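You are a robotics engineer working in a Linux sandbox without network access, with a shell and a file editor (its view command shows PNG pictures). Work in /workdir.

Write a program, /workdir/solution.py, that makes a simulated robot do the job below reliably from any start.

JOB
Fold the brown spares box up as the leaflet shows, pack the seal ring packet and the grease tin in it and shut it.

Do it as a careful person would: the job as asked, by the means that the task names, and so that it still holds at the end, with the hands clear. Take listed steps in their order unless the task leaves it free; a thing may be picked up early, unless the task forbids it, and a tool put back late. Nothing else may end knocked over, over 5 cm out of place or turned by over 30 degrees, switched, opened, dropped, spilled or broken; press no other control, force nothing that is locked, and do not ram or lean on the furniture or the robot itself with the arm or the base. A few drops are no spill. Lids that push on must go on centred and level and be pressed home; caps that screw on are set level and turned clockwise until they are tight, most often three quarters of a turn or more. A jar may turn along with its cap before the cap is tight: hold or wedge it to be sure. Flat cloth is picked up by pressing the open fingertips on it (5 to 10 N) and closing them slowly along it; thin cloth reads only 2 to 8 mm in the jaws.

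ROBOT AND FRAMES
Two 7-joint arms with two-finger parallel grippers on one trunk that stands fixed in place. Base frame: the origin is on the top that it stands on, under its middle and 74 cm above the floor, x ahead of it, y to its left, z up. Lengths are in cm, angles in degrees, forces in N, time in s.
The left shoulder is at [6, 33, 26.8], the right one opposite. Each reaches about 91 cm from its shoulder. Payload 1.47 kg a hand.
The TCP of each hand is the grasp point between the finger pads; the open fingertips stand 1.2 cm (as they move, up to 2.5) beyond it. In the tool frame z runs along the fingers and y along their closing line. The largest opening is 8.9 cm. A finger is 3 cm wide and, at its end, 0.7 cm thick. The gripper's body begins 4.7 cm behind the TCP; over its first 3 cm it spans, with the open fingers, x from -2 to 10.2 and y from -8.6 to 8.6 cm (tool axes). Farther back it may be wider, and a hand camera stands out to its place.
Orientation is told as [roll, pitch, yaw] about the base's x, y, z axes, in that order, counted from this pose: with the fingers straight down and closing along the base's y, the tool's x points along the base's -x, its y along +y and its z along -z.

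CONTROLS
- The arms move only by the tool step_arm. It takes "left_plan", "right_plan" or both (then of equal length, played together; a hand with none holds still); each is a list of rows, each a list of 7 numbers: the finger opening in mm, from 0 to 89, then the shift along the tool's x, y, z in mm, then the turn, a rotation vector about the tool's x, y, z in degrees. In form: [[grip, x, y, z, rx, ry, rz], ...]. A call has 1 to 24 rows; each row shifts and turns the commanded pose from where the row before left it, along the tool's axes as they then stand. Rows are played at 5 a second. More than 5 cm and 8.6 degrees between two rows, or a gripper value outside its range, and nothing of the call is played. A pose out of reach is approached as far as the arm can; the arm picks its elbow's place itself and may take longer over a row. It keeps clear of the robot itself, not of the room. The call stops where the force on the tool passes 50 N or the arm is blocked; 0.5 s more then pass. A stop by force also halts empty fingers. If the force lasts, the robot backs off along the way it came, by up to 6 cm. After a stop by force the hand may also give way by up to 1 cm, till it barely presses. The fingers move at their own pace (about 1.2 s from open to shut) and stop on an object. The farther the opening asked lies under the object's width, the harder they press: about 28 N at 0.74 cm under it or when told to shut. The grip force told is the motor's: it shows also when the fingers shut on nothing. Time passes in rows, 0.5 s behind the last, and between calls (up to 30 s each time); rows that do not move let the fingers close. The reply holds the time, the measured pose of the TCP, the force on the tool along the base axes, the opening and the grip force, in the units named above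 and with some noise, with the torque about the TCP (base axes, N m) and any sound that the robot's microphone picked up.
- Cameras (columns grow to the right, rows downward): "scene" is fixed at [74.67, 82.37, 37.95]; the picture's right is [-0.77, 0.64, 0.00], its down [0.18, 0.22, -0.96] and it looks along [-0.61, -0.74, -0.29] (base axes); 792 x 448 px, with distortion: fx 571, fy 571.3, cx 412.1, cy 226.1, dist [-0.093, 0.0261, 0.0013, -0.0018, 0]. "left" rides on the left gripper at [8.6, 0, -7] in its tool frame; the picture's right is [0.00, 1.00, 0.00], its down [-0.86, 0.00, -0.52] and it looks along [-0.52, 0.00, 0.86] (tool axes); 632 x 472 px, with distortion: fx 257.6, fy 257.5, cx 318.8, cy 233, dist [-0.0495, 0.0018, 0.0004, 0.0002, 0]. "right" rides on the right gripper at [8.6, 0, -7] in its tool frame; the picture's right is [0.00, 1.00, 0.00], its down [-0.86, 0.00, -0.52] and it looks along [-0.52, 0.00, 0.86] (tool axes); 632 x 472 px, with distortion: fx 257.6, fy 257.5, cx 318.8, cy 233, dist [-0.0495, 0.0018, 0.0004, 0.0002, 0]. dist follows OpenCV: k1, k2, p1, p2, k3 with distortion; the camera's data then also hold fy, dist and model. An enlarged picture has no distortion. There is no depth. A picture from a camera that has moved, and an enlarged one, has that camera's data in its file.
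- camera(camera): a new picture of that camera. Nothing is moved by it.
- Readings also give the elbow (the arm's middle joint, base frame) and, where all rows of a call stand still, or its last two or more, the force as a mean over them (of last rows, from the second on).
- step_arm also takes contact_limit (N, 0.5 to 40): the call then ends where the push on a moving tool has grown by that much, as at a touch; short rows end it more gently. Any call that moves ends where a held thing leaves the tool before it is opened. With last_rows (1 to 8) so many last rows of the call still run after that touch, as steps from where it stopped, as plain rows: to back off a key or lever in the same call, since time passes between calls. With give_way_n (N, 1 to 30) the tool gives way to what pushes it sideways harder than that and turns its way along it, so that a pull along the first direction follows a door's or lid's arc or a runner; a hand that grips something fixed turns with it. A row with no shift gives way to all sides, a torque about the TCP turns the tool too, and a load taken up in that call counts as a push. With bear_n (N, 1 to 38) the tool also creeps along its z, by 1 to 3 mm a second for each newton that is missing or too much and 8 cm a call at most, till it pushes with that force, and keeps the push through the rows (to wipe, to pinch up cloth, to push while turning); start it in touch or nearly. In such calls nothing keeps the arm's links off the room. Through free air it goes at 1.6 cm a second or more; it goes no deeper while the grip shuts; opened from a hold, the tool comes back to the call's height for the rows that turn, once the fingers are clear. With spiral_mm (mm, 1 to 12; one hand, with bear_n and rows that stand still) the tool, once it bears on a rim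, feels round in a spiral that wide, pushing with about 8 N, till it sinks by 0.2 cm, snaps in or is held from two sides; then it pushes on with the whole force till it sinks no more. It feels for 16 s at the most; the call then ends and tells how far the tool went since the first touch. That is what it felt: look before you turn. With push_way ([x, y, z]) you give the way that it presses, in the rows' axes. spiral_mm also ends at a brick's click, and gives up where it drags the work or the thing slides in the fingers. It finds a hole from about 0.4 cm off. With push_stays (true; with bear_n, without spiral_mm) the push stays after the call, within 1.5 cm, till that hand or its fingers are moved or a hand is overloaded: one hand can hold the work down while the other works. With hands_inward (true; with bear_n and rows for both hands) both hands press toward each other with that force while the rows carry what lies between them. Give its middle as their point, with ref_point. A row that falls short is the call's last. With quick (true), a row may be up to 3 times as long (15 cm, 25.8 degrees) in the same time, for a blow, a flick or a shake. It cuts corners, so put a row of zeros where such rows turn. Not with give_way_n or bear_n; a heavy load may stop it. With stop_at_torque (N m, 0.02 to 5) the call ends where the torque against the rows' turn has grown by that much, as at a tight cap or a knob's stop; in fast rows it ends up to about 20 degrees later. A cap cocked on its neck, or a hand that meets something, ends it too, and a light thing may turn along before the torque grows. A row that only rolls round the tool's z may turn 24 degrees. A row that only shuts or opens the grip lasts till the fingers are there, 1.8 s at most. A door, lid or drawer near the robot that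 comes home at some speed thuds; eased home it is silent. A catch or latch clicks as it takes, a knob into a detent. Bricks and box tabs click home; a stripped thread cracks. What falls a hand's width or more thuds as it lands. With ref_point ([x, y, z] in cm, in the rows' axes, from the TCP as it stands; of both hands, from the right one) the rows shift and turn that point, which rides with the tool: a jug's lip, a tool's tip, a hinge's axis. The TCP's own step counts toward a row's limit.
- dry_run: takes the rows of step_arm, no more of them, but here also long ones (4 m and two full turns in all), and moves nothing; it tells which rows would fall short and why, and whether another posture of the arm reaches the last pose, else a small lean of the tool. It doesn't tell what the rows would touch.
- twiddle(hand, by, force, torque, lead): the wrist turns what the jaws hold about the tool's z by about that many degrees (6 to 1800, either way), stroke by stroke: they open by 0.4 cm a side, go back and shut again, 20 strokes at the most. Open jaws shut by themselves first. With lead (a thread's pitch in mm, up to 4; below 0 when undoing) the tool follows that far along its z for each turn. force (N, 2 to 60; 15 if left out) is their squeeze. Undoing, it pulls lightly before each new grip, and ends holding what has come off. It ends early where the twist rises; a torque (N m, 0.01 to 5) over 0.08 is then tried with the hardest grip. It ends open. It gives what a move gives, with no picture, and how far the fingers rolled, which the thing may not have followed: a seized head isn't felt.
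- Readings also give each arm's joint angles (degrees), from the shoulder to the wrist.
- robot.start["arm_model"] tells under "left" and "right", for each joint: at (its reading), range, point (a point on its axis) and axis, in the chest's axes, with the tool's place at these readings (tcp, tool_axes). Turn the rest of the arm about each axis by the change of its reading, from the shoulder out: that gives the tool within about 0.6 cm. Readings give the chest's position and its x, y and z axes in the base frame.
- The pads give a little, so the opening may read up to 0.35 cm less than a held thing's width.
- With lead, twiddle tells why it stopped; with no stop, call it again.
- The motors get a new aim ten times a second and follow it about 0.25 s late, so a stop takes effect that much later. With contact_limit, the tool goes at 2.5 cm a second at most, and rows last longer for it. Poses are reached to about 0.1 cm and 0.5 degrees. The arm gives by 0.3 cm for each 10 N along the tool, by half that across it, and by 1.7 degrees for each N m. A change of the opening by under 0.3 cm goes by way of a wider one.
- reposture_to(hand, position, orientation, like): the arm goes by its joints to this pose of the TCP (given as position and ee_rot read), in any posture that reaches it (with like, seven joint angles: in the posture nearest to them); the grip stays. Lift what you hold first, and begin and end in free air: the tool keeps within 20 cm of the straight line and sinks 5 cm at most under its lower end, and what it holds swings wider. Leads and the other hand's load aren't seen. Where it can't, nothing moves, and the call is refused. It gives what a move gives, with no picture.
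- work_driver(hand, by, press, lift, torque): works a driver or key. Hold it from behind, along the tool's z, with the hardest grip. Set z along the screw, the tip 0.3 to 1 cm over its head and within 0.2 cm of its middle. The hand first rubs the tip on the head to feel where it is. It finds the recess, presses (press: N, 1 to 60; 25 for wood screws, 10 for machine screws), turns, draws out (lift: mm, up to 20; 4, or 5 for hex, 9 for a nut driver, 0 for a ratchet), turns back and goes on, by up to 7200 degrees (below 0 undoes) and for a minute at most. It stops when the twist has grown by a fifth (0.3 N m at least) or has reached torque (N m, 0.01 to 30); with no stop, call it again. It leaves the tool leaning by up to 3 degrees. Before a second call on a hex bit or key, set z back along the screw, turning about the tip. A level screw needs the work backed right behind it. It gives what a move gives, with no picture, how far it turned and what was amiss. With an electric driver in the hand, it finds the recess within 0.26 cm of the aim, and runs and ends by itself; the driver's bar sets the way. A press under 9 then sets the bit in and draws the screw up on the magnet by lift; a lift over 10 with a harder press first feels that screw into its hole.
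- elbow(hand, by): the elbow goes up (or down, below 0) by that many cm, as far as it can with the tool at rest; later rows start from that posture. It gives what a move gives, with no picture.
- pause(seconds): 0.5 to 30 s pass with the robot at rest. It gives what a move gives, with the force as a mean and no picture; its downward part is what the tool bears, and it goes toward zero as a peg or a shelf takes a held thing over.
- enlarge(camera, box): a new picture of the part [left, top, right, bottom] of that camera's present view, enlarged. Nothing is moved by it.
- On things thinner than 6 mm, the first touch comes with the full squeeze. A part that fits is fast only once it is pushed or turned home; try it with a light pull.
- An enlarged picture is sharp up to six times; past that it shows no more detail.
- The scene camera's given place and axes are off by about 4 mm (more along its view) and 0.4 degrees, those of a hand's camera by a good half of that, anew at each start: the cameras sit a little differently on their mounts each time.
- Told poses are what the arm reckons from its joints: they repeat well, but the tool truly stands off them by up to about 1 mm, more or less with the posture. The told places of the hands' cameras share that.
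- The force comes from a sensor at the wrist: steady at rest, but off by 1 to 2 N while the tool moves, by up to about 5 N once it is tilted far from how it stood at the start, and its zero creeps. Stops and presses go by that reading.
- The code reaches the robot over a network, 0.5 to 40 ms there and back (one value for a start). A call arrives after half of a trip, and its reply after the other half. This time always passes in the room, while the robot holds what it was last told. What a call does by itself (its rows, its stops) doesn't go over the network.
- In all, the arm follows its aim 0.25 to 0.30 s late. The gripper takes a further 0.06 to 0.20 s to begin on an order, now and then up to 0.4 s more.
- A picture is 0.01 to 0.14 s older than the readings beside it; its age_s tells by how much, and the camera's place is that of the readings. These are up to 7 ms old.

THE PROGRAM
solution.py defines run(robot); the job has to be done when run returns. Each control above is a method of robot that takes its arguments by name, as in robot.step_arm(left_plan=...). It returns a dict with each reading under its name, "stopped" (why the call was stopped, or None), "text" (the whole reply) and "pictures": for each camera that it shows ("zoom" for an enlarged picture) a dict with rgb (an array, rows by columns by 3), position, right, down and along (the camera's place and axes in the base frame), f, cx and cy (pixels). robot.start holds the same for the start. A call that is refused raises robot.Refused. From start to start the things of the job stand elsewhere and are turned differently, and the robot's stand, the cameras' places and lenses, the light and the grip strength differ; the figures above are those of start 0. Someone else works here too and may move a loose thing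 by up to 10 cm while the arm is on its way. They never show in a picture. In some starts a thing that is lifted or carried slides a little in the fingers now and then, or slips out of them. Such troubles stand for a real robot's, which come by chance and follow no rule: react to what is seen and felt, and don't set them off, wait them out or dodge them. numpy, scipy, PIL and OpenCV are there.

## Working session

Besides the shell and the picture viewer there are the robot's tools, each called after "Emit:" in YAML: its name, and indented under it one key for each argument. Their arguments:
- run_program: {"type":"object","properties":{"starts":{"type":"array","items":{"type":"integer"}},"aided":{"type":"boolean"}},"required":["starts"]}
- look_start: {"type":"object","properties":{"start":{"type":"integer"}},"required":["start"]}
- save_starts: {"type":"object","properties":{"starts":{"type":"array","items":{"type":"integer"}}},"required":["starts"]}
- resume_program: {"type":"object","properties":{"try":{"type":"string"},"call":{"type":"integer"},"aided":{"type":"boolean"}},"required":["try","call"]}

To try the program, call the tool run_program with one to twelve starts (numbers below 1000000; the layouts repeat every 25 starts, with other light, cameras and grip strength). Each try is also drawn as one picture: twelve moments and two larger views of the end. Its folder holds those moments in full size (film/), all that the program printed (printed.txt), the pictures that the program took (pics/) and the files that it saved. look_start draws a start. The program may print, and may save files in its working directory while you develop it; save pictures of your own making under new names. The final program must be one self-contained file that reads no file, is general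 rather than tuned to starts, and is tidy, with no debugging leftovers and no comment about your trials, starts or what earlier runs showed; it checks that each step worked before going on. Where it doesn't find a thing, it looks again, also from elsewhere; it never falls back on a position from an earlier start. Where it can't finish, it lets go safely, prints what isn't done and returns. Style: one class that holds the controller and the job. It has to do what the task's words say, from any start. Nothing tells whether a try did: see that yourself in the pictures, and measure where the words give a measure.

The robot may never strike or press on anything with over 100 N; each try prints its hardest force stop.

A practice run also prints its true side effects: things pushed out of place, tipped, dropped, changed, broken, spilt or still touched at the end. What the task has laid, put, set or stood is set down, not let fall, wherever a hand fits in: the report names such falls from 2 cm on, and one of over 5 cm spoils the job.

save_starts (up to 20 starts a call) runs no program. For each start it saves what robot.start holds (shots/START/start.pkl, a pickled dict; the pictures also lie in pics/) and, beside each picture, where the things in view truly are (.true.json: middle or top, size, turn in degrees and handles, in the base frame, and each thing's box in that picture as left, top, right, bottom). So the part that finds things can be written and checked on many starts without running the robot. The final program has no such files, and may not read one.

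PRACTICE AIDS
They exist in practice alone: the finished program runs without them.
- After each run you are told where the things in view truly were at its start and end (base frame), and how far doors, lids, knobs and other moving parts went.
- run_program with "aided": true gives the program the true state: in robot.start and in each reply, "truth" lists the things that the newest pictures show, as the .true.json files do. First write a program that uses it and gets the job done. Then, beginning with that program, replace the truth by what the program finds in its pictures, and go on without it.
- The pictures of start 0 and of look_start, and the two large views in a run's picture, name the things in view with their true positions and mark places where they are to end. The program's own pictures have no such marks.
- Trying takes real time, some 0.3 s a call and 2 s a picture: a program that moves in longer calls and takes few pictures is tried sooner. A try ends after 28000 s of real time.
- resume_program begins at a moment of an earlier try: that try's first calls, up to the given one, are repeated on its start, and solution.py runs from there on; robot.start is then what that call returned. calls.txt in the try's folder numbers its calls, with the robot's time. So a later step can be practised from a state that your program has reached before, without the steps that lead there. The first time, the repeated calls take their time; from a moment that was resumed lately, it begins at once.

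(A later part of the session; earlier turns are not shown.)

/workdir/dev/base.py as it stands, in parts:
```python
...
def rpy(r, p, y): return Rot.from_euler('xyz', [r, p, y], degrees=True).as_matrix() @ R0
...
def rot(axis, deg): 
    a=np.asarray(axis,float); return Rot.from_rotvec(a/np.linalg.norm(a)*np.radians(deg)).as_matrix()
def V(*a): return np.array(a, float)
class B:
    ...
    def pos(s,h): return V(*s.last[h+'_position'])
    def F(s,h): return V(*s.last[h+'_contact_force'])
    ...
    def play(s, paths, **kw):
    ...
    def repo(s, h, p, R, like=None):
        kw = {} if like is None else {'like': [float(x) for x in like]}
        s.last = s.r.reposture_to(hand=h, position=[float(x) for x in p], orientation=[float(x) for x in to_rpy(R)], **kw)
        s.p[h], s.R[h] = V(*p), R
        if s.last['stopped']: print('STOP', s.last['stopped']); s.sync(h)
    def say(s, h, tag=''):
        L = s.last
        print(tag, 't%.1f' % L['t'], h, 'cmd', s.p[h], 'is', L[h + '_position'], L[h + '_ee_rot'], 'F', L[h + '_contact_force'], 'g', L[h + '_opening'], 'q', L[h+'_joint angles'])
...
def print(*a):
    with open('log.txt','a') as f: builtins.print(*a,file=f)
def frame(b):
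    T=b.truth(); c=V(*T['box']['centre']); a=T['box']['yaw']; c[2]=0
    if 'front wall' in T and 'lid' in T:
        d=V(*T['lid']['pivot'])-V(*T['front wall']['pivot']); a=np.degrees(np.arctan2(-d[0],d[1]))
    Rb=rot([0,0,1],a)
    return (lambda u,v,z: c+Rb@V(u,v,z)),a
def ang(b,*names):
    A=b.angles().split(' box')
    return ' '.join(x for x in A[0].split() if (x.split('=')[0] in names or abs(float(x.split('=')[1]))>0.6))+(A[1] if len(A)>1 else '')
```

```bash
cd /workdir; bash dev/l
```

```text
 t6.0 left cmd [19.5 -7.  12. ] is [19.46, -6.98, 12.0] [-0.3, 20.1, 179.6] F [-0.7, 0.9, 0.1] g 4.99 q [-9.0, -33.4, 88.1, 140.2, 21.8, 39.3, 62.8]
STOP row 9 (left hand): the force on the tool changed by as much as w
 t9.2 left cmd [19.53 -7.03  2.96] is [19.53, -7.03, 2.96] [0.1, 20.1, 179.9] F [-0.9, 0.9, 1.1] g 4.99 q [-30.1, -35.3, 114.5, 141.7, 29.1, 24.4, 62.2]
[20.09 -3.95  2.96] [-1.   0.6  0.3]  [19.7, -9.4, 0.2] -2.0 tilt 0
[20.75 -1.13  2.93] [-1.6 -1.5  5.6]  [20.2, -8.0, 0.2] -2.0 tilt 0
[21.33  1.88  2.94] [-1.2 -1.4  6.1]  [20.6, -6.5, 0.2] -3.0 tilt 0
 t20.4 left cmd [21.   -0.54  2.5 ] is [21.0, -0.54, 2.5] [-0.7, -0.1, 177.7] F [-3.9, 3.9, 19.7] g 5.25 q [-44.3, -16.9, 115.0, 148.2, 32.5, 29.1, 40.1]
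 t24.7 right cmd [ 36.82 -13.23  12.5 ] is [36.75, -13.16, 12.52] [-0.1, -0.1, 177.5] F [0.3, 0.1, 0.4] g 0.0 q [-19.8, -17.3, 52.6, 146.3, 19.3, 46.0, 20.5]
STOP row 9 (right hand): the force on the tool changed by as much as 
z -0.06999999999999984
14.4 0 [0.8 0.2 0.1] [-4.5  4.7 25.7]  [20.7, -6.5, 0.2] -3.0 tilt 0
14.2 0 [ 4.7 -1.1  0.1] [-4.3  4.7 25.7] RS=1 [20.7, -6.5, 0.2] -3.0 tilt 0
14 0 [ 8.  -2.2  0. ] [-4.4  4.6 25.8] RS=1 [20.7, -6.5, 0.2] -3.0 tilt 0
14 0.3 [ 7.4 -1.8 -1. ] [-4.9  4.  25.6] RS=4 [20.6, -6.6, 0.2] -3.0 tilt 0
14 0.8 [ 6.1 -1.5 -2.3] [-4.7  4.1 25.8] RS=8 [20.6, -6.6, 0.2] -3.0 tilt 0
15 1 [0. 0. 0.] [-4.5  4.1 25.7]  [20.6, -6.6, 0.2] -3.0 tilt 0
STOP row 7 (right hand): the force on the tool changed by as much as 
 t41.1 right cmd [ 31.05 -13.23   2.03] is [31.05, -13.23, 2.03] [10.0, 0.0, 86.9] F [0.1, 0.0, 0.1] g 8.9 q [-31.2, 8.0, 64.6, 153.1, -2.4, 31.5, 128.9]
z 0.0772327875441794
14.3 [ 2.4 -1.3 -0.4] [-4.2  3.8 25.3] RS=1 [20.6, -6.6, 0.2] -3.0 tilt 0
14.1 [ 5.7 -2.7  0.1] [-4.1  3.8 25.1] RS=1 [20.6, -6.6, 0.2] -3.0 tilt 0
13.9 [ 7.9 -2.8 -0.4] [-3.9  3.8 25.1] RS=2 [20.6, -6.6, 0.2] -3.0 tilt 0
3 [ 8.2 -2.2 -0.7] [-4.5  3.6 25.1] RS=5 [20.6, -6.6, 0.2] -3.0 tilt 0
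6 [ 7.8 -3.  -1.2] [-4.8  3.5 25.2] RS=7 [20.6, -6.6, 0.2] -3.0 tilt 0
10 [ 8.  -3.4 -1.9] [-4.9  3.4 25.3] RS=10 [20.6, -6.6, 0.2] -3.0 tilt 0
15 [ 7.7 -2.6 -2.4] [-5.   3.6 25.2] RS=15 [20.6, -6.6, 0.2] -3.0 tilt 0
20 [0.1 0.1 0.1] [-5.   3.4 25.2]  [20.5, -6.6, 0.2] -3.0 tilt 0
30 [0.1 0.1 0. ] [-4.8  3.5 25. ]  [20.5, -6.6, 0.2] -3.0 tilt 0
45 [0.2 0.2 0.1] [-4.9  3.3 25.2]  [20.5, -6.6, 0.2] -3.0 tilt 0
14.5 1.5 [0.  0.  0.2]  [20.5, -6.6, 0.2] -3.0 tilt 0
9.4 2.5 [0.  0.  0.2]  [20.6, -6.6, 0.2] -3.0 tilt 0
13 2.5 [-0.1 -0.1  0.2]  [20.6, -6.6, 0.2] -3.0 tilt 0
9.4 2.5 [0. 0. 0.]  [20.6, -6.6, 0.2] -3.0 tilt 0
13 2.5 [ 0.1 -0.1  0.3]  [20.6, -6.6, 0.2] -3.0 tilt 0
8 2.5 [-0.3  0.   0. ]  [20.6, -6.6, 0.2] -3.0 tilt 0
12 2.5 [-0.1 -0.1  0. ]  [20.6, -6.6, 0.2] -3.0 tilt 0
7 2.5 [-0.1 -0.3  0.2]  [20.6, -6.6, 0.2] -3.0 tilt 0
11 2.5 [0.  0.3 0.1]  [20.6, -6.6, 0.2] -3.0 tilt 0
6 2.3 [-0.3 -0.1  0.2]  [20.6, -6.6, 0.2] -3.0 tilt 0
10 2.3 [-0.1  0.1  0.1]  [20.6, -6.6, 0.2] -3.0 tilt 0
 [20.6, -6.7, 0.2] -3.0 tilt 0
[-0.3  0.1  0.1]  [20.6, -6.7, 0.2] -3.0 tilt 0
[ 0.  -0.1  0. ]  [20.6, -6.7, 0.2] -3.0 tilt 0
 [20.6, -6.7, 0.2] -3.0 tilt 0
94.56820583343506
```

```bash
cd /workdir; grep " 41.1 s" runs/009_start20/calls.txt; cat > dev/e2.py <<'E'
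def run(robot):
    b = B(robot); t0=time.time()
    W,a=frame(b); b.g['left']=50
    v=-6; tip=V(0,-4.44,1.2); z=0.08
    def go(u,zz,t,**k):
        R=rot([0,0,1],a)@rot([0,1,0],t)@rpy(0,0,90); b.go('right',W(u,v,z+zz)-R@tip,R,**k); print(u,zz,t,b.F('right'),b.F('left'),ang(b))
    for p in ((13.9,0,10),(13.85,.3,17),(13.8,.6,25),(13.55,.8,25),(13.3,1,25),(12.8,1.25,25),(12.3,1.5,25),(11,2,10),(14.5,1.5,0)): go(*p,v=.2,w=4)
    for u,zz in ((9.4,2.5),(13,2.5),(9.4,2.5),(13,2.5),(8,2.5),(12,2.5),(7,2.5),(11,2.5),(6,2.3),(10,2.3)):
        go(u,zz,0,v=1)
    b.last=robot.pause(seconds=10); print(ang(b))
    go(6,2.3,0,v=1); b.last=robot.pause(seconds=10); print(b.F('right'),ang(b)); go(10,2.3,0,v=1)
    print(time.time()-t0)
E
cat dev/base.py dev/e2.py > solution.py
```

```text
28 41.1 s step_arm
```

Emit:
resume_program:
  try: "009_start20"
  call: 28
  aided: true

```text
start 20: the program ran to its end; ended at 96 s after 23 calls; force stops 1, the hardest at 50 N; side effects: spares is still touched; picture: runs/010_start20/film.png
truly, at the start (base frame, cm): brown spares box middle [19.4, -10.0, 0.2], turned -2.0 degrees; seal ring packet middle [18.4, -51.5, 0.9], turned 145.0 degrees; brown spares box inside top [19.4, -9.9, 0.3], turned -2.0 degrees; grease tin middle [25.7, -36.9, 0.9], turned 155.0 degrees; brown spares box right back ear middle [31.7, 1.8, 0.2], turned to 0.0 degrees (shut 90.0, open 0.0); brown spares box right side middle [31.2, -10.5, 0.2], turned to 0.0 degrees (shut 90.0, open 0.0); brown spares box right lid wing middle [31.1, 14.0, 0.2], turned to 0.0 degrees (shut 90.0, open 0.0); brown spares box back wall middle [19.9, 2.3, 0.2], turned to -0.0 degrees (shut 90.0, open 0.0); brown spares box right front ear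 middle [30.8, -22.7, 0.2], turned to -0.0 degrees (shut 90.0, open 0.0); marker pen middle [-15.0, -54.0, 0.9], turned 110.0 degrees; parts bin middle [-19.0, -91.0, 6.3], turned 90.0 degrees; brown spares box lid middle [20.3, 14.1, 0.2], turned to 0.0 degrees (shut 90.0, open 0.0)
truly, at the end (base frame, cm): brown spares box middle [19.8, -6.4, 0.2], turned -7.0 degrees; seal ring packet middle [18.4, -51.5, 0.9], turned 145.0 degrees; brown spares box inside top [19.9, -6.2, 0.3], turned -7.0 degrees; grease tin middle [25.7, -36.9, 0.9], turned 155.0 degrees; brown spares box back wall middle [21.3, 5.8, 0.2], turned to 0.0 degrees (shut 90.0, open 0.0); brown spares box right side middle [31.6, -7.8, 0.5], turned to 7.4 degrees (shut 90.0, open 0.0); brown spares box right front ear middle [30.1, -20.0, 0.5], turned to -0.0 degrees (shut 90.0, open 0.0); brown spares box front wall middle [18.4, -18.6, 0.2], turned to 0.1 degrees (shut 90.0, open 0.0); brown spares box wall top middle [18.0, -21.6, 0.2], turned to -0.0 degrees (shut 90.0, open 0.0); brown spares box right back ear middle [33.0, 4.4, 0.5], turned to 0.1 degrees (shut 90.0, open 0.0); brown spares box left side middle [8.1, -5.0, 0.2], turned to 0.2 degrees (shut 90.0, open 0.0); brown spares box left back ear middle [9.6, 7.2, 0.2], turned to 0.2 degrees (shut 90.0, open 0.0); brown spares box inner wall middle [17.7, -24.5, 0.2], turned to -0.0 degrees (shut 90.0, open 0.0); brown spares box lid middle [22.7, 17.6, 0.2], turned to -0.0 degrees (shut 90.0, open 0.0); brown spares box left front ear middle [6.7, -17.2, 0.2], turned to -0.0 degrees (shut 90.0, open 0.0); brown spares box right lid wing middle [33.4, 16.6, 0.2], turned to 0.0 degrees (shut 90.0, open 0.0)
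truly, parts that move: brown spares box right back ear turns from 90 (shut) to 0 (open) degrees: 0 at the start, 0 to 0.1 on the way, 0.1 at the end; brown spares box right side turns from 90 (shut) to 0 (open) degrees: 0 at the start, 0 to 19.4 on the way, 7.4 at the end; brown spares box right lid wing turns from 90 (shut) to 0 (open) degrees: 0 at the start, 0 to 0 on the way, 0 at the end; brown spares box back wall turns from 90 (shut) to 0 (open) degrees: -0 at the start, -0 to 0.2 on the way, 0 at the end; brown spares box right front ear turns from 90 (shut) to 0 (open) degrees: -0 at the start, -0 to -0 on the way, -0 at the end; brown spares box lid turns from 90 (shut) to 0 (open) degrees: 0 at the start, -0.1 to 0 on the way, -0 at the end; brown spares box left side turns from 90 (shut) to 0 (open) degrees: 0 at the start, 0 to 0.2 on the way, 0.2 at the end; brown spares box left back ear turns from 90 (shut) to 0 (open) degrees: 0 at the start, 0 to 0.2 on the way, 0.2 at the end
```

```bash
cd /workdir; bash dev/l
```

```text
13.9 0 10 [ 7.3 -2.5 -0.2] [-4.5  3.8 25.2] RS=2 [20.6, -6.6, 0.2] -3.0 tilt 0
13.85 0.3 17 [ 6.5 -3.7 -0.3] [-4.5  3.9 25.1] RS=4 [20.6, -6.6, 0.2] -3.0 tilt 0
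13.8 0.6 25 [ 5.1 -1.7 -1.5] [-4.5  3.5 24.6] RS=7 [20.6, -6.6, 0.2] -3.0 tilt 0
13.55 0.8 25 [ 8.8 -4.2 -1.4] [-4.6  3.4 25.1] RS=10 [20.6, -6.6, 0.2] -3.0 tilt 0
13.3 1 25 [10.6 -4.3 -1.7] [-5.2  3.5 25.5] RS=12 [20.5, -6.6, 0.2] -3.0 tilt 0
12.8 1.25 25 [12.5 -6.7 -1. ] [-7.3  3.8 25.6] RS=15 [20.3, -6.6, 0.2] -4.0 tilt 0
12.3 1.5 25 [14.4 -7.9  0.3] [-7.9  4.6 26.5] RS=19 [20.2, -6.5, 0.1] -4.0 tilt 0
STOP row 11 (left hand): the force on the tool passed its limit at 50
11 2 10 [0.  0.1 0.1] [1.2 0.7 3.1] RS=7 [19.9, -6.3, 0.2] -7.0 tilt 0
14.5 1.5 0 [-0.1  0.2  0.1] [0.1 0.3 4.6] RS=7 [19.9, -6.4, 0.2] -7.0 tilt 0
9.4 2.5 0 [0.2 0.1 0. ] [0.2 0.3 4.1] RS=7 [19.9, -6.4, 0.2] -7.0 tilt 0
13 2.5 0 [-0.2 -0.1  0.2] [0.1 0.  4.4] RS=7 [19.9, -6.4, 0.2] -7.0 tilt 0
9.4 2.5 0 [ 0.2 -0.1  0.1] [0.3 0.3 4.4] RS=7 [19.9, -6.4, 0.2] -7.0 tilt 0
13 2.5 0 [0.  0.1 0.1] [0.  0.2 4.8] RS=7 [19.9, -6.4, 0.2] -7.0 tilt 0
8 2.5 0 [0.  0.2 0.2] [-0.1  0.3  4.6] RS=7 [19.9, -6.4, 0.2] -7.0 tilt 0
12 2.5 0 [-0.1  0.3  0. ] [0.1 0.2 4.8] RS=7 [19.9, -6.4, 0.2] -7.0 tilt 0
7 2.5 0 [0.4 0.  0.3] [0.1 0.5 4.6] RS=7 [19.8, -6.4, 0.2] -7.0 tilt 0
11 2.5 0 [-0.2  0.2  0.2] [0.1 0.6 4.8] RS=7 [19.8, -6.4, 0.2] -7.0 tilt 0
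6 2.3 0 [-0.2 -0.1  0.1] [0.4 0.3 4.5] RS=7 [19.8, -6.4, 0.2] -7.0 tilt 0
10 2.3 0 [0.1 0.3 0.3] [-0.1  0.3  4.6] RS=7 [19.8, -6.4, 0.2] -7.0 tilt 0
RS=7 [19.8, -6.4, 0.2] -7.0 tilt 0
6 2.3 0 [-0.1 -0.2  0. ] [0.3 0.3 4.4] RS=7 [19.8, -6.4, 0.2] -7.0 tilt 0
[-0.1 -0.1  0. ] RS=7 [19.8, -6.4, 0.2] -7.0 tilt 0
10 2.3 0 [-0.1 -0.2  0.2] [0.3 0.2 4.6] RS=7 [19.8, -6.4, 0.2] -7.0 tilt 0
64.06670498847961
```

```bash
cd /workdir/runs/010_start20; ls film; head -9 calls.txt | tail -3; python3 /workdir/dev/vis.py 2 790 film/02* film/03*
```

```text
00_0s.png
01_6s.png
02_18s.png
03_25s.png
04_30s.png
05_41s.png
06_47s.png
07_59s.png
08_65s.png
09_71s.png
10_95s.png
11_96s.png
7 12.8 s step_arm
8 15.0 s step_arm
9 15.7 s step_arm
```

View /tmp/a.png

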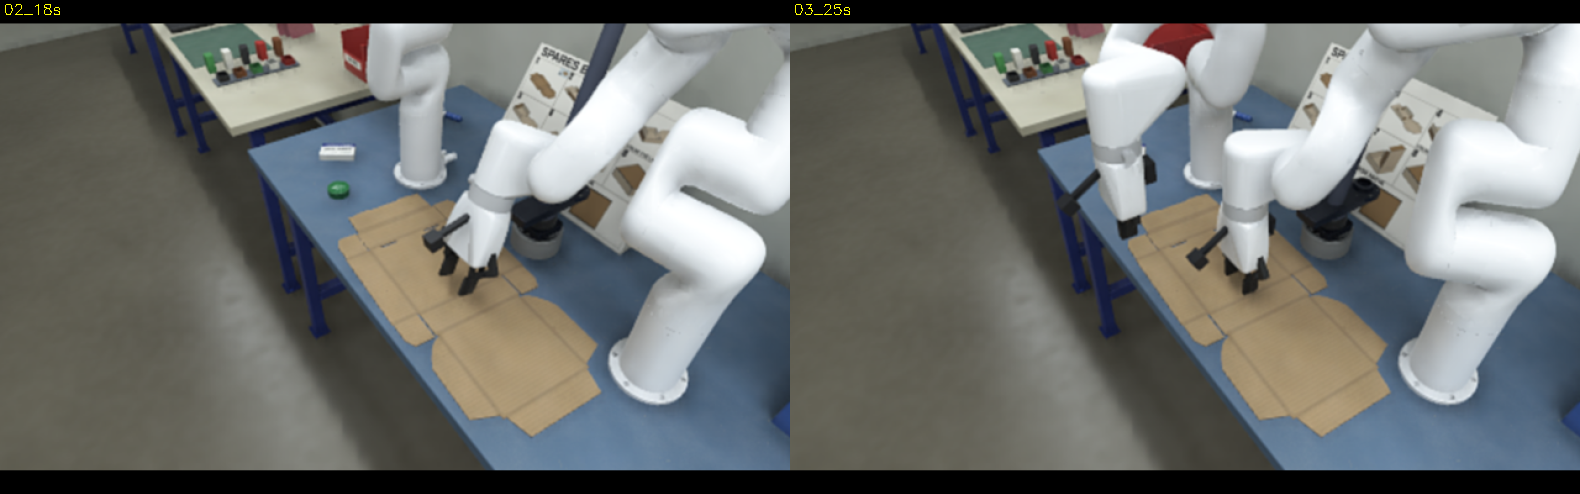

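```bash
cd /workdir/runs/010_start20; sed -n 29,38p calls.txt | tr '\n' ';'; python3 -c "
import cv2,numpy as np
a=[cv2.imread('film/'+f) for f in ('06_47s.png','07_59s.png')]
print(a[0].shape)
h,w=a[0].shape[:2]
cv2.imwrite('/tmp/a.png',np.hstack([cv2.resize(x[int(.1*h):int(.8*h),int(.25*w):int(.8*w)],(700,540),interpolation=cv2.INTER_CUBIC) for x in a]))"
```

```text
29 42.9 s step_arm;30 44.4 s step_arm;31 46.0 s step_arm;32 46.9 s step_arm;33 47.9 s step_arm;34 49.0 s step_arm;35 50.1 s step_arm;36 53.2 s step_arm;37 57.1 s step_arm;38 58.9 s step_arm;(400, 640, 3)
```

View /tmp/a.png

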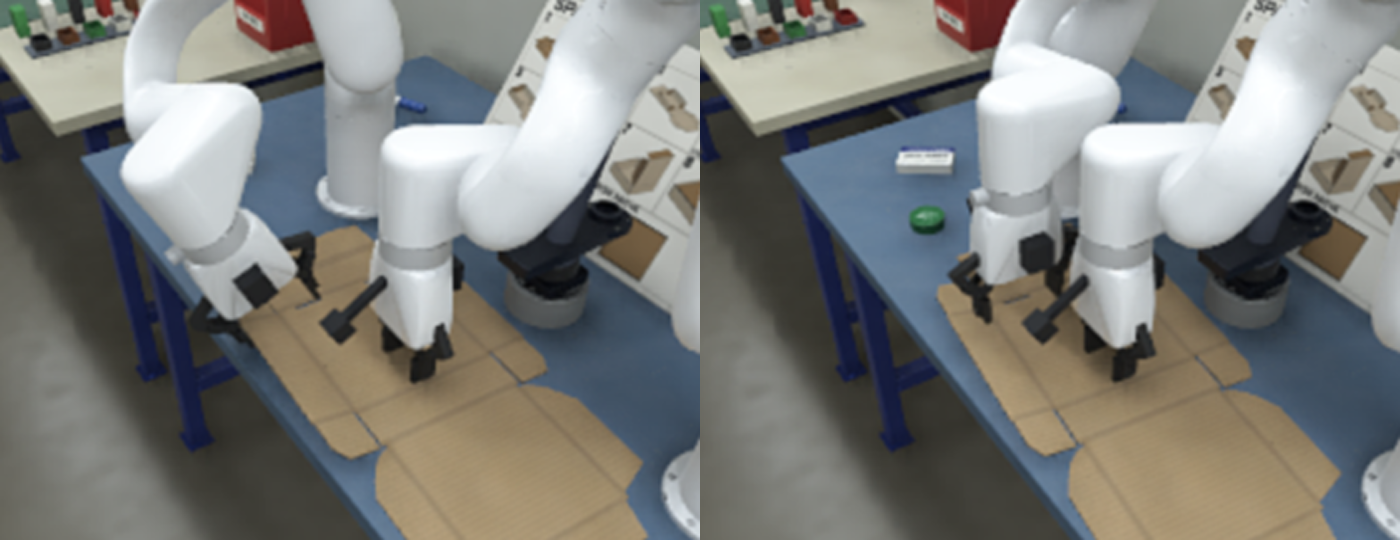

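```bash
cd /workdir; cat > dev/e2.py <<'E'
def run(robot):
    b = B(robot); t0=time.time()
    W,a=frame(b)
    b.go('left',g=0)
    b.repo('left', W(0,4,12), rpy(0,15,-90)); b.say('left')
    b.go('left',W(0,4,3.5)); b.go('left',W(0,4,2),v=0.1,contact_limit=3)
    b.go('left',b.p['left']+V(5,16,0),v=1,bear_n=8,push_stays=True); print(b.pos('left'),b.F('left'),ang(b))
    b.go('left',b.p['left']+V(0,0,2)); W,a=frame(b)
    b.go('left',W(-4,3,4),rpy(0,-20,-90+a)); b.go('left',W(-4,3,3.2)); b.go('left',bear_n=28,push_stays=True); b.say('left')
    v=-1; tip=V(0,-4.44,1.2)
    def P(u,z,t):
        R=rot([0,0,1],a)@rot([0,1,0],t)@rpy(0,0,90); return W(u,v,z)-R@tip,R,89
    def go(u,zz,t,**k):
        b.go('right',*P(u,z+zz,t),**k); print(u,zz,t,b.F('right'),b.F('left'),ang(b))
    z=0
    b.repo('right', *P(15,8,3)[:2]); b.say('right')
    go(14.9,0.6,3); go(14.9,-0.3,3,v=0.1,contact_limit=2); b.say('right'); z=(b.pos('right')+b.R['right']@tip)[2]-0.05; print('z',z)
    go(14,0,3,v=.3); go(13.7,0,3,v=.3)
    for ths in ((3,7,12,17),(22,27,32),(37,42)):
        b.play({'right':[P(9.15+4.55*np.cos(t),z+4.55*np.sin(t),3) for t in np.radians(ths)]}); print(ths,b.F('right'),b.F('left'),ang(b))
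    go(15.3,3,3,v=1); v=-7; go(15.3,0.4,3,v=2); go(14,.5,3,v=.5); go(13,1.7,3,v=.5); go(11.5,2.3,0,v=.5); go(14.5,2.3,0)
    for u,zz in ((9.4,2.5),(13,2.5),(9.4,2.5),(13,2.5),(8,2.5),(12,2.5),(7,2.5),(11,2.5)):
        go(u,zz,0,v=1)
    b.last=robot.pause(seconds=10); print(ang(b))
    go(7,2.5,0,v=1); b.last=robot.pause(seconds=10); print(b.F('right'),ang(b)); go(11,2.5,0,v=1)
    go(6,2,0,v=1);go(11,2.5,0,v=1)
    print(time.time()-t0)
E
cat dev/base.py dev/e2.py > solution.py
```

```text
(no output)
```

Emit:
run_program:
  starts: [20]
  aided: true

```text
start 20: the program ran to its end; ended at 78 s after 37 calls; force stops 0; side effects: spares is still touched; picture: runs/011_start20/film.png
truly, at the start (base frame, cm): brown spares box middle [19.4, -10.0, 0.2], turned -2.0 degrees; seal ring packet middle [18.4, -51.5, 0.9], turned 145.0 degrees; brown spares box inside top [19.4, -9.9, 0.3], turned -2.0 degrees; grease tin middle [25.7, -36.9, 0.9], turned 155.0 degrees; brown spares box right back ear middle [31.7, 1.8, 0.2], turned to 0.0 degrees (shut 90.0, open 0.0); brown spares box right side middle [31.2, -10.5, 0.2], turned to 0.0 degrees (shut 90.0, open 0.0); brown spares box right lid wing middle [31.1, 14.0, 0.2], turned to 0.0 degrees (shut 90.0, open 0.0); brown spares box back wall middle [19.9, 2.3, 0.2], turned to -0.0 degrees (shut 90.0, open 0.0); brown spares box right front ear middle [30.8, -22.7, 0.2], turned to -0.0 degrees (shut 90.0, open 0.0); marker pen middle [-15.0, -54.0, 0.9], turned 110.0 degrees; parts bin middle [-19.0, -91.0, 6.3], turned 90.0 degrees; brown spares box lid middle [20.3, 14.1, 0.2], turned to 0.0 degrees (shut 90.0, open 0.0)
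truly, at the end (base frame, cm): brown spares box middle [21.4, -6.0, 0.2], turned -2.0 degrees; seal ring packet middle [18.4, -51.5, 0.9], turned 145.0 degrees; brown spares box inside top [21.4, -5.8, 0.3], turned -2.0 degrees; grease tin middle [25.7, -36.9, 0.9], turned 155.0 degrees; brown spares box right front ear middle [32.6, -18.6, 1.2], turned to -0.0 degrees (shut 90.0, open 0.0); brown spares box right side middle [33.0, -6.4, 1.2], turned to 22.3 degrees (shut 90.0, open 0.0); brown spares box left side middle [9.6, -5.6, 0.2], turned to 0.1 degrees (shut 90.0, open 0.0); brown spares box front wall middle [21.0, -18.3, 0.2], turned to -0.0 degrees (shut 90.0, open 0.0); brown spares box back wall middle [21.8, 6.3, 0.2], turned to 0.1 degrees (shut 90.0, open 0.0); brown spares box wall top middle [20.9, -21.3, 0.2], turned to -0.0 degrees (shut 90.0, open 0.0); brown spares box left back ear middle [10.0, 6.7, 0.2], turned to 0.1 degrees (shut 90.0, open 0.0); brown spares box inner wall middle [20.8, -24.2, 0.2], turned to -0.0 degrees (shut 90.0, open 0.0); brown spares box left front ear middle [9.2, -17.8, 0.2], turned to -0.0 degrees (shut 90.0, open 0.0); brown spares box right back ear middle [33.4, 5.9, 1.2], turned to 0.1 degrees (shut 90.0, open 0.0); brown spares box lid middle [22.2, 18.1, 0.2], turned to -0.1 degrees (shut 90.0, open 0.0); brown spares box left lid wing middle [11.4, 18.8, 0.2], turned to 0.0 degrees (shut 90.0, open 0.0)
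truly, parts that move: brown spares box right back ear turns from 90 (shut) to 0 (open) degrees: 0 at the start, 0 to 0.1 on the way, 0.1 at the end; brown spares box right side turns from 90 (shut) to 0 (open) degrees: 0 at the start, 0 to 53.1 on the way, 22.3 at the end; brown spares box right lid wing turns from 90 (shut) to 0 (open) degrees: 0 at the start, 0 to 0 on the way, 0 at the end; brown spares box back wall turns from 90 (shut) to 0 (open) degrees: -0 at the start, -0 to 0.1 on the way, 0.1 at the end; brown spares box right front ear turns from 90 (shut) to 0 (open) degrees: -0 at the start, -0 to -0 on the way, -0 at the end; brown spares box lid turns from 90 (shut) to 0 (open) degrees: 0 at the start, -0.1 to 0 on the way, -0.1 at the end; brown spares box left side turns from 90 (shut) to 0 (open) degrees: 0 at the start, 0 to 0.1 on the way, 0.1 at the end; brown spares box left back ear turns from 90 (shut) to 0 (open) degrees: 0 at the start, 0 to 0.1 on the way, 0.1 at the end
```

```bash
cd /workdir; bash dev/l
```

```text
 t8.0 left cmd [19.54 -6.   12.  ] is [19.52, -6.01, 11.97] [0.0, 15.1, -90.0] F [-0.8, 0.2, 0.1] g 0.0 q [-36.6, -29.1, 103.9, 122.8, 24.0, 66.7, 142.8]
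STOP row 7 (left hand): the force on the tool changed by as much as w
[24.42 10.09  3.06] [-1.   0.3  1. ]  [21.3, -5.4, 0.2] -2.0 tilt 0
 t18.9 left cmd [17.53 -2.72  3.05] is [17.53, -2.72, 3.05] [0.5, -19.6, -91.3] F [-1.3, 4.9, 19.9] g 0.0 q [10.2, 8.8, 64.9, 161.4, 31.8, -4.9, 130.3]
 t21.2 right cmd [31.9  -6.66  9.43] is [31.86, -6.58, 9.41] [2.8, 0.3, 88.8] F [-0.1, 0.1, -0.1] g 8.9 q [-13.0, -8.2, 58.4, 145.8, 13.4, 41.4, 125.9]
14.9 0.6 3 [-0.2 -0.4 -0.5] [-2.6  7.8 26.2]  [21.4, -5.7, 0.2] -1.0 tilt 0
STOP row 8 (right hand): the force on the tool changed by as much as 
14.9 -0.3 3 [-0.3  0.1  0.9] [-2.3  7.6 25.7]  [21.4, -5.7, 0.2] -1.0 tilt 0
 t24.4 right cmd [31.82 -6.65  1.43] is [31.82, -6.65, 1.43] [2.9, 0.1, 88.7] F [-0.3, 0.1, 0.9] g 8.9 q [-9.2, 14.9, 50.3, 147.4, -21.5, 26.8, 151.2]
z -0.043093715063201546
14 0 3 [ 7.7 -1.1 -0.3] [-2.3  7.2 25.6] RS=1 [21.4, -5.8, 0.2] -1.0 tilt 0
13.7 0 3 [11.3 -1.6 -0.2] [-3.4  6.6 25.8] RS=2 [21.4, -5.8, 0.2] -2.0 tilt 0
(3, 7, 12, 17) [11.9 -3.2 -1.8] [-3.8  6.4 26.1] RS=16 [21.3, -5.8, 0.2] -2.0 tilt 0
(22, 27, 32) [11.9 -4.4  1. ] [-3.9  6.1 25.8] RS=29 [21.3, -5.8, 0.2] -2.0 tilt 0
(37, 42) [11.  -4.8  2.9] [-4.3  6.7 27.1] RS=39 [21.3, -5.8, 0.2] -2.0 tilt 0
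15.3 3 3 [-0.1 -0.1  0.1] [-4.1  6.3 25.5] RS=14 [21.3, -5.8, 0.2] -2.0 tilt 0
15.3 0.4 3 [0.1 0.  0.1] [-5.   6.8 29.5] RS=14 [21.3, -5.9, 0.2] -2.0 tilt 0
14 0.5 3 [ 2.7 -0.8 -0.2] [-4.2  5.7 25.7] RS=15 [21.3, -5.9, 0.2] -2.0 tilt 0
13 1.7 3 [ 9.3 -3.4  1.3] [-3.9  5.8 25. ] RS=33 [21.3, -5.9, 0.2] -2.0 tilt 0
11.5 2.3 0 [12.5 -2.8  9.2] [-4.3  6.4 29. ] RS=53 [21.3, -5.9, 0.1] -2.0 tilt 0
14.5 2.3 0 [ 0.3 -0.2  0.1] [-4.7  6.  29.3] RS=23 [21.3, -5.9, 0.2] -2.0 tilt 0
9.4 2.5 0 [ 0.1  0.2 -0.1] [-4.3  6.  28.3] RS=22 [21.3, -5.9, 0.2] -2.0 tilt 0
13 2.5 0 [ 0.  -0.2  0.2] [-4.4  5.8 28.3] RS=22 [21.3, -5.9, 0.2] -2.0 tilt 0
9.4 2.5 0 [0.1 0.  0.1] [-4.   5.7 28.2] RS=22 [21.3, -5.9, 0.2] -2.0 tilt 0
13 2.5 0 [-0.1  0.1  0. ] [-4.2  5.4 28.4] RS=22 [21.3, -5.9, 0.2] -2.0 tilt 0
8 2.5 0 [-0.1  0.1  0.2] [-4.2  5.3 28. ] RS=22 [21.3, -5.9, 0.2] -2.0 tilt 0
12 2.5 0 [-0.6 -0.2  0.1] [-4.4  5.8 27.8] RS=22 [21.3, -5.9, 0.2] -2.0 tilt 0
7 2.5 0 [0.1 0.  0.1] [-4.1  5.3 27.6] RS=22 [21.3, -5.9, 0.2] -2.0 tilt 0
11 2.5 0 [-0.1 -0.1  0.1] [-4.2  5.1 27.7] RS=22 [21.3, -5.9, 0.2] -2.0 tilt 0
RS=22 [21.3, -6.0, 0.2] -2.0 tilt 0
7 2.5 0 [0.  0.2 0.1] [-3.7  4.6 27.3] RS=22 [21.4, -6.0, 0.2] -2.0 tilt 0
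[ 0.  -0.1  0. ] RS=22 [21.4, -6.0, 0.2] -2.0 tilt 0
11 2.5 0 [-0.3  0.   0.2] [-3.6  4.  26.6] RS=22 [21.4, -6.0, 0.2] -2.0 tilt 0
6 2 0 [ 0.  -0.1 -0.1] [-3.7  3.9 26.7] RS=22 [21.4, -6.0, 0.2] -2.0 tilt 0
11 2.5 0 [-0.2  0.1  0.1] [-3.7  3.8 26.4] RS=22 [21.4, -6.0, 0.2] -2.0 tilt 0
89.88153028488159
```

```bash
cd /workdir; sed -n 18,24p runs/011_start20/calls.txt | tr '\n' ';'; cat > dev/e2.py <<'E'
def run(robot):
    b = B(robot); t0=time.time()
    W,a=frame(b); b.g['left']=0
    v=-7; tip=V(0,-4.44,1.2)
    def P(u,z,t):
        R=rot([0,0,1],a)@rot([0,1,0],t)@rpy(0,0,90); return W(u,v,z)-R@tip,R,89
    def A(th):
        t=np.radians(th)
        if th<=90: return P(9.15+5.2*np.cos(t),max(.4,5.2*np.sin(t)-1.3),0)
        return P(9.15+3.9*np.cos(t),.15+3.9*np.sin(t),0)
    cur=18; b.go('right',*P(15,.5,0)); b.go('right',*A(cur))
    for th,back in ((70,25),(90,35),(120,50),(140,62),(155,70),(170,80),(178,85)):
        b.play({'right':[A(x) for x in np.linspace(cur,th,int((th-cur)/8)+2)[1:]]}); print(th,b.F('right'),b.F('left'),ang(b))
        if th==120: b.last=robot.pause(seconds=10); print(b.F('right'),ang(b))
        b.play({'right':[A(x) for x in np.linspace(th,back,6)[1:]]}); print(back,b.F('right'),ang(b)); cur=back
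    b.last=robot.pause(seconds=20); print(ang(b))
    print(time.time()-t0)
E
cat dev/base.py dev/e2.py > solution.py
```

```text
18 31.2 s step_arm;19 32.8 s step_arm;20 34.0 s step_arm;21 35.4 s step_arm;22 36.7 s step_arm;23 37.4 s step_arm;24 39.2 s step_arm;
```

Emit:
resume_program:
  try: "011_start20"
  call: 23
  aided: true

```text
start 20: the program ran to its end; ended at 101 s after 18 calls; force stops 0; side effects: spares is still touched; spares right side is still touched; picture: runs/012_start20/film.png
truly, at the start (base frame, cm): brown spares box middle [19.4, -10.0, 0.2], turned -2.0 degrees; seal ring packet middle [18.4, -51.5, 0.9], turned 145.0 degrees; brown spares box inside top [19.4, -9.9, 0.3], turned -2.0 degrees; grease tin middle [25.7, -36.9, 0.9], turned 155.0 degrees; brown spares box right back ear middle [31.7, 1.8, 0.2], turned to 0.0 degrees (shut 90.0, open 0.0); brown spares box right side middle [31.2, -10.5, 0.2], turned to 0.0 degrees (shut 90.0, open 0.0); brown spares box right lid wing middle [31.1, 14.0, 0.2], turned to 0.0 degrees (shut 90.0, open 0.0); brown spares box back wall middle [19.9, 2.3, 0.2], turned to -0.0 degrees (shut 90.0, open 0.0); brown spares box right front ear middle [30.8, -22.7, 0.2], turned to -0.0 degrees (shut 90.0, open 0.0); marker pen middle [-15.0, -54.0, 0.9], turned 110.0 degrees; parts bin middle [-19.0, -91.0, 6.3], turned 90.0 degrees; brown spares box lid middle [20.3, 14.1, 0.2], turned to 0.0 degrees (shut 90.0, open 0.0)
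truly, at the end (base frame, cm): brown spares box middle [21.3, -6.0, 0.2], turned -2.0 degrees; seal ring packet middle [18.4, -51.5, 0.9], turned 145.0 degrees; brown spares box inside top [21.4, -5.8, 0.3], turned -2.0 degrees; grease tin middle [25.7, -36.9, 0.9], turned 155.0 degrees; brown spares box right front ear middle [31.9, -18.1, 2.7], turned to -34.7 degrees (shut 90.0, open 0.0); brown spares box right side middle [30.7, -6.4, 2.8], turned to 85.4 degrees (shut 90.0, open 0.0); brown spares box left side middle [9.5, -5.6, 0.2], turned to 0.1 degrees (shut 90.0, open 0.0); brown spares box front wall middle [20.9, -18.3, 0.2], turned to 0.0 degrees (shut 90.0, open 0.0); brown spares box back wall middle [21.8, 6.3, 0.2], turned to 0.1 degrees (shut 90.0, open 0.0); brown spares box wall top middle [20.8, -21.3, 0.2], turned to -0.0 degrees (shut 90.0, open 0.0); brown spares box left back ear middle [10.0, 6.7, 0.2], turned to 0.1 degrees (shut 90.0, open 0.0); brown spares box inner wall middle [20.7, -24.3, 0.2], turned to -0.0 degrees (shut 90.0, open 0.0); brown spares box left front ear middle [9.1, -17.8, 0.2], turned to -0.0 degrees (shut 90.0, open 0.0); brown spares box right back ear middle [32.8, 5.3, 2.7], turned to -34.7 degrees (shut 90.0, open 0.0); brown spares box lid middle [22.2, 18.1, 0.2], turned to -0.1 degrees (shut 90.0, open 0.0); brown spares box left lid wing middle [11.4, 18.8, 0.2], turned to 0.0 degrees (shut 90.0, open 0.0)
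truly, parts that move: brown spares box right back ear turns from 90 (shut) to 0 (open) degrees: 0 at the start, -70.9 to 0.1 on the way, -34.7 at the end; brown spares box right side turns from 90 (shut) to 0 (open) degrees: 0 at the start, 0 to 160.1 on the way, 85.4 at the end; brown spares box right lid wing turns from 90 (shut) to 0 (open) degrees: 0 at the start, 0 to 0 on the way, 0 at the end; brown spares box back wall turns from 90 (shut) to 0 (open) degrees: -0 at the start, -0 to 0.1 on the way, 0.1 at the end; brown spares box right front ear turns from 90 (shut) to 0 (open) degrees: -0 at the start, -70.9 to -0 on the way, -34.7 at the end; brown spares box lid turns from 90 (shut) to 0 (open) degrees: 0 at the start, -0.1 to 0 on the way, -0.1 at the end; brown spares box left side turns from 90 (shut) to 0 (open) degrees: 0 at the start, 0 to 0.1 on the way, 0.1 at the end; brown spares box left back ear turns from 90 (shut) to 0 (open) degrees: 0 at the start, 0 to 0.1 on the way, 0.1 at the end
```

```bash
cd /workdir; bash dev/l
```

```text
70 [ 5.1 -1.9  1.3] [-4.6  5.9 28.5] RS=68 [21.3, -5.9, 0.2] -2.0 tilt 0
25 [-0.1 -0.1  0.2] RS=32 [21.3, -5.9, 0.2] -2.0 tilt 0
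90 [ 3.9 -1.6  2.1] [-4.2  5.3 28. ] RS=89 [21.3, -5.9, 0.2] -2.0 tilt 0
35 [-0.2  0.1  0.3] RS=42 [21.3, -5.9, 0.2] -2.0 tilt 0
120 [ 3.6 -0.9  2.5] [-4.4  5.4 28.2] RS=117 [21.3, -5.9, 0.2] -2.0 tilt 0
[ 2.9 -1.   2.6] RS=118 [21.3, -6.0, 0.2] -2.0 tilt 0
50 [0. 0. 0.] RS=69 [21.3, -6.0, 0.2] -2.0 tilt 0
140 [ 4.  -0.2  3.4] [-4.5  5.  27.8] RBE=-1 RS=135 [21.3, -6.0, 0.2] -2.0 tilt 0
62 [-0.1  0.2  0.1] RBE=-1 RFE=-1 RS=73 [21.3, -6.0, 0.2] -2.0 tilt 0
155 [ 4.9 -5.3 13.8] [-4.1  4.6 27.1] RBE=-13 RFE=-13 RS=142 [21.3, -6.0, 0.1] -2.0 tilt 0
70 [0.1 0.3 0.2] RBE=-2 RFE=-2 RS=77 [21.3, -6.0, 0.2] -2.0 tilt 0
170 [ 11.5 -10.3  24.9] [-4.1  5.  27.3] RBE=-29 RFE=-29 RS=148 [21.3, -6.0, 0.1] -2.0 tilt 0
80 [-0.1  0.3  0. ] RBE=-15 RFE=-15 RS=81 [21.3, -6.0, 0.2] -2.0 tilt 0
178 [10.6 -9.1 22.6] [-4.3  4.6 28.2] RBE=-71 RFE=-71 RS=160 [21.3, -6.0, 0.1] -2.0 tilt 0
85 [-0.3  0.1  0. ] RBE=-35 RFE=-35 RS=86 [21.3, -6.0, 0.2] -2.0 tilt 0
RBE=-35 RFE=-35 RS=85 [21.3, -6.0, 0.2] -2.0 tilt 0
53.578487157821655
```

```bash
cd /workdir; cat > dev/e2.py <<'E'
def run(robot):
    b = B(robot); t0=time.time()
    W,a=frame(b); b.g['left']=0
    v=-7; tip=V(0,-4.44,1.2)
    def P(u,z,t):
        R=rot([0,0,1],a)@rot([0,1,0],t)@rpy(0,0,90); return W(u,v,z)-R@tip,R,89
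    def A(th):
        t=np.radians(th)
        if th<=90: return P(9.15+5.2*np.cos(t),max(.4,5.2*np.sin(t)-1.3),0)
        return P(9.15+3.9*np.cos(t),.15+3.9*np.sin(t),0)
    cur=18; b.go('right',*P(15,.5,0)); b.go('right',*A(cur))
    for th,back,hold in ((137,60,0),(137,65,3),(137,70,6),(137,70,12),(137,70,25)):
        b.play({'right':[A(x) for x in np.linspace(cur,th,int((th-cur)/10)+2)[1:]]}); print(th,b.F('right'),ang(b))
        if hold: b.last=robot.pause(seconds=hold); print('hold',hold,b.F('right'),ang(b))
        b.play({'right':[A(x) for x in np.linspace(th,back,6)[1:]]}); print(back,b.F('right'),ang(b)); cur=back
    b.last=robot.pause(seconds=20); print(ang(b))
    R=b.R['right']
    def T(u,v,z): return W(u,v,z+2.5),R,0
    b.go('right',b.p['right']+V(0,0,6)); b.go('right',*T(14,-5,8)); b.go('right',g=0)
    for z in (4.9,4.3,3.3,2.3,1.3):
        b.go('right',*T(14,-5,z)); b.go('right',*T(10.3,-5,z),v=1); print('side depth',5.35-z,b.F('right'),ang(b))
    b.go('right',*T(13,-5,3)); b.go('right',*T(12,-13.3,3.2))
    def E(th):
        t=np.radians(th); r=4; o=1.5
        return T(9.15-r*np.sin(t)+o*np.cos(t),-9.3-r*np.cos(t)-o*np.sin(t),3.2)
    cur=0
    for th in (30,60,90,120,150,170,185):
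        b.play({'right':[E(x) for x in np.linspace(cur,th,4)[1:]]}); print('ear',th,b.F('right'),ang(b)); cur=th
    b.last=robot.pause(seconds=4); print(ang(b))
    b.play({'right':[E(x) for x in np.linspace(cur,60,8)[1:]]}); print(ang(b))
    print(time.time()-t0)
E
cat dev/base.py dev/e2.py > solution.py
```

```text
(no output)
```

Emit:
resume_program:
  try: "011_start20"
  call: 23
  aided: true

```text
start 20: the program ran to its end; ended at 158 s after 41 calls; force stops 1, the hardest at 50 N; side effects: none; picture: runs/013_start20/film.png
truly, at the start (base frame, cm): brown spares box middle [19.4, -10.0, 0.2], turned -2.0 degrees; seal ring packet middle [18.4, -51.5, 0.9], turned 145.0 degrees; brown spares box inside top [19.4, -9.9, 0.3], turned -2.0 degrees; grease tin middle [25.7, -36.9, 0.9], turned 155.0 degrees; brown spares box right back ear middle [31.7, 1.8, 0.2], turned to 0.0 degrees (shut 90.0, open 0.0); brown spares box right side middle [31.2, -10.5, 0.2], turned to 0.0 degrees (shut 90.0, open 0.0); brown spares box right lid wing middle [31.1, 14.0, 0.2], turned to 0.0 degrees (shut 90.0, open 0.0); brown spares box back wall middle [19.9, 2.3, 0.2], turned to -0.0 degrees (shut 90.0, open 0.0); brown spares box right front ear middle [30.8, -22.7, 0.2], turned to -0.0 degrees (shut 90.0, open 0.0); marker pen middle [-15.0, -54.0, 0.9], turned 110.0 degrees; parts bin middle [-19.0, -91.0, 6.3], turned 90.0 degrees; brown spares box lid middle [20.3, 14.1, 0.2], turned to 0.0 degrees (shut 90.0, open 0.0)
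truly, at the end (base frame, cm): brown spares box middle [16.8, -2.6, 0.2], turned -13.0 degrees; seal ring packet middle [18.4, -51.5, 0.9], turned 145.0 degrees; brown spares box inside top [16.8, -2.4, 0.3], turned -13.0 degrees; grease tin middle [25.7, -36.9, 0.9], turned 155.0 degrees; brown spares box right front ear middle [23.0, -16.6, 2.8], turned to 8.1 degrees (shut 90.0, open 0.0); brown spares box right side middle [26.1, -4.8, 2.8], turned to 79.8 degrees (shut 90.0, open 0.0); brown spares box back wall middle [19.5, 9.4, 0.2], turned to -0.0 degrees (shut 90.0, open 0.0); brown spares box left side middle [5.2, 0.0, 0.2], turned to 0.2 degrees (shut 90.0, open 0.0); brown spares box front wall middle [14.0, -14.6, 0.2], turned to -0.0 degrees (shut 90.0, open 0.0); brown spares box wall top middle [13.3, -17.5, 0.2], turned to 1.2 degrees (shut 90.0, open 0.0); brown spares box right back ear middle [28.9, 7.2, 2.8], turned to -1.1 degrees (shut 90.0, open 0.0); brown spares box inner wall middle [12.7, -20.4, 0.3], turned to 1.2 degrees (shut 90.0, open 0.0); brown spares box left back ear middle [8.0, 12.0, 0.2], turned to 1.0 degrees (shut 90.0, open 0.0); brown spares box left front ear middle [2.5, -11.9, 0.2], turned to -0.0 degrees (shut 90.0, open 0.0); brown spares box lid middle [22.2, 20.9, 0.2], turned to 0.0 degrees (shut 90.0, open 0.0); brown spares box right lid wing middle [32.8, 18.8, 0.2], turned to 0.0 degrees (shut 90.0, open 0.0)
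truly, parts that move: brown spares box right back ear turns from 90 (shut) to 0 (open) degrees: 0 at the start, -2.8 to 0.1 on the way, -1.1 at the end; brown spares box right side turns from 90 (shut) to 0 (open) degrees: 0 at the start, 0 to 134 on the way, 79.8 at the end; brown spares box right lid wing turns from 90 (shut) to 0 (open) degrees: 0 at the start, 0 to 0 on the way, 0 at the end; brown spares box back wall turns from 90 (shut) to 0 (open) degrees: -0 at the start, -0 to 2.4 on the way, -0 at the end; brown spares box right front ear turns from 90 (shut) to 0 (open) degrees: -0 at the start, -0 to 21.6 on the way, 8.1 at the end; brown spares box lid turns from 90 (shut) to 0 (open) degrees: 0 at the start, -0.1 to 0 on the way, 0 at the end; brown spares box left side turns from 90 (shut) to 0 (open) degrees: 0.1 at the start, 0.1 to 0.2 on the way, 0.2 at the end; brown spares box front wall turns from 90 (shut) to 0 (open) degrees: -0 at the start, -10.8 to -0 on the way, -0 at the end
```

```bash
cd /workdir; bash dev/l
```

```text
137 [ 1.4 -0.9  5.2] RS=131 [21.3, -5.9, 0.1] -2.0 tilt 0
60 [-0.2  0.   0.1] RS=65 [21.3, -5.9, 0.2] -2.0 tilt 0
137 [ 3.  -1.4  3.1] RS=133 [21.3, -5.9, 0.2] -2.0 tilt 0
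hold 3 [ 2.5 -1.2  3. ] RS=134 [21.3, -5.9, 0.2] -2.0 tilt 0
65 [ 0.4  0.2 -0.1] RS=76 [21.3, -5.9, 0.2] -2.0 tilt 0
137 [ 2.2 -0.5  3.1] RS=134 [21.3, -5.9, 0.2] -2.0 tilt 0
hold 6 [ 2.3 -0.8  3. ] RS=134 [21.3, -5.9, 0.2] -2.0 tilt 0
70 [0.1 0.  0.1] RS=79 [21.3, -6.0, 0.2] -2.0 tilt 0
137 [ 1.9 -0.6  3.2] RS=134 [21.3, -6.0, 0.2] -2.0 tilt 0
hold 12 [ 2.  -1.   3.2] RS=134 [21.3, -6.0, 0.2] -2.0 tilt 0
70 [-0.2  0.1 -0.2] RS=79 [21.3, -6.0, 0.2] -2.0 tilt 0
137 [3.6 0.3 1.1] RS=134 [21.3, -6.0, 0.2] -2.0 tilt 0
hold 25 [ 3.1 -0.9  1.9] RS=134 [21.3, -6.0, 0.2] -2.0 tilt 0
70 [-0.1  0.   0.2] RS=80 [21.3, -6.0, 0.2] -2.0 tilt 0
RS=80 [21.4, -6.0, 0.2] -2.0 tilt 0
side depth 0.4499999999999993 [0.8 0.  0.5] RS=85 [21.4, -6.1, 0.2] -2.0 tilt 0
side depth 1.0499999999999998 [0.7 0.3 0.4] RS=92 [21.4, -6.1, 0.2] -2.0 tilt 0
side depth 2.05 [ 1.4 -0.1  0.3] RS=92 [21.4, -6.1, 0.2] -2.0 tilt 0
side depth 3.05 [1.6 0.4 0. ] RS=93 [21.4, -6.1, 0.2] -2.0 tilt 0
side depth 4.05 [ 2.5  0.6 -0.4] RS=92 [21.4, -6.1, 0.2] -2.0 tilt 0
ear 30 [ 4.9 -1.7 -2. ] FW=-1 RFE=20 RS=97 [21.3, -6.1, 0.2] -3.0 tilt 0
ear 60 [ 10.2 -12.9   2.4] BW=2 FW=-11 IW=1 LBE=2 RBE=-3 RFE=22 RS=119 WT=7 [21.1, -6.0, 0.5] -3.0 tilt 2
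STOP row 3 (left hand): the force on the tool passed its limit at 50 
ear 90 [ 1.  -1.8  6. ] FW=-2 IW=1 LBE=1 RBE=-1 RFE=11 RS=108 WT=2 [19.9, -5.3, 0.2] -7.0 tilt 0
ear 120 [ 0.3 -0.1 -0.1] IW=1 LBE=1 RBE=-1 RFE=8 RS=84 WT=1 [17.0, -2.6, 0.2] -12.0 tilt 0
ear 150 [-0.1 -0.1  0. ] IW=1 LBE=1 RBE=-1 RFE=8 RS=80 WT=1 [16.9, -2.6, 0.2] -13.0 tilt 0
ear 170 [-0.1  0.   0.3] IW=1 LBE=1 RBE=-1 RFE=8 RS=80 WT=1 [16.9, -2.6, 0.2] -13.0 tilt 0
ear 185 [0.  0.1 0.1] IW=1 LBE=1 RBE=-1 RFE=8 RS=80 WT=1 [16.9, -2.6, 0.2] -13.0 tilt 0
IW=1 LBE=1 RBE=-1 RFE=8 RS=80 WT=1 [16.9, -2.6, 0.2] -13.0 tilt 0
IW=1 LBE=1 RBE=-1 RFE=8 RS=80 WT=1 [16.8, -2.6, 0.2] -13.0 tilt 0
108.13910126686096
```

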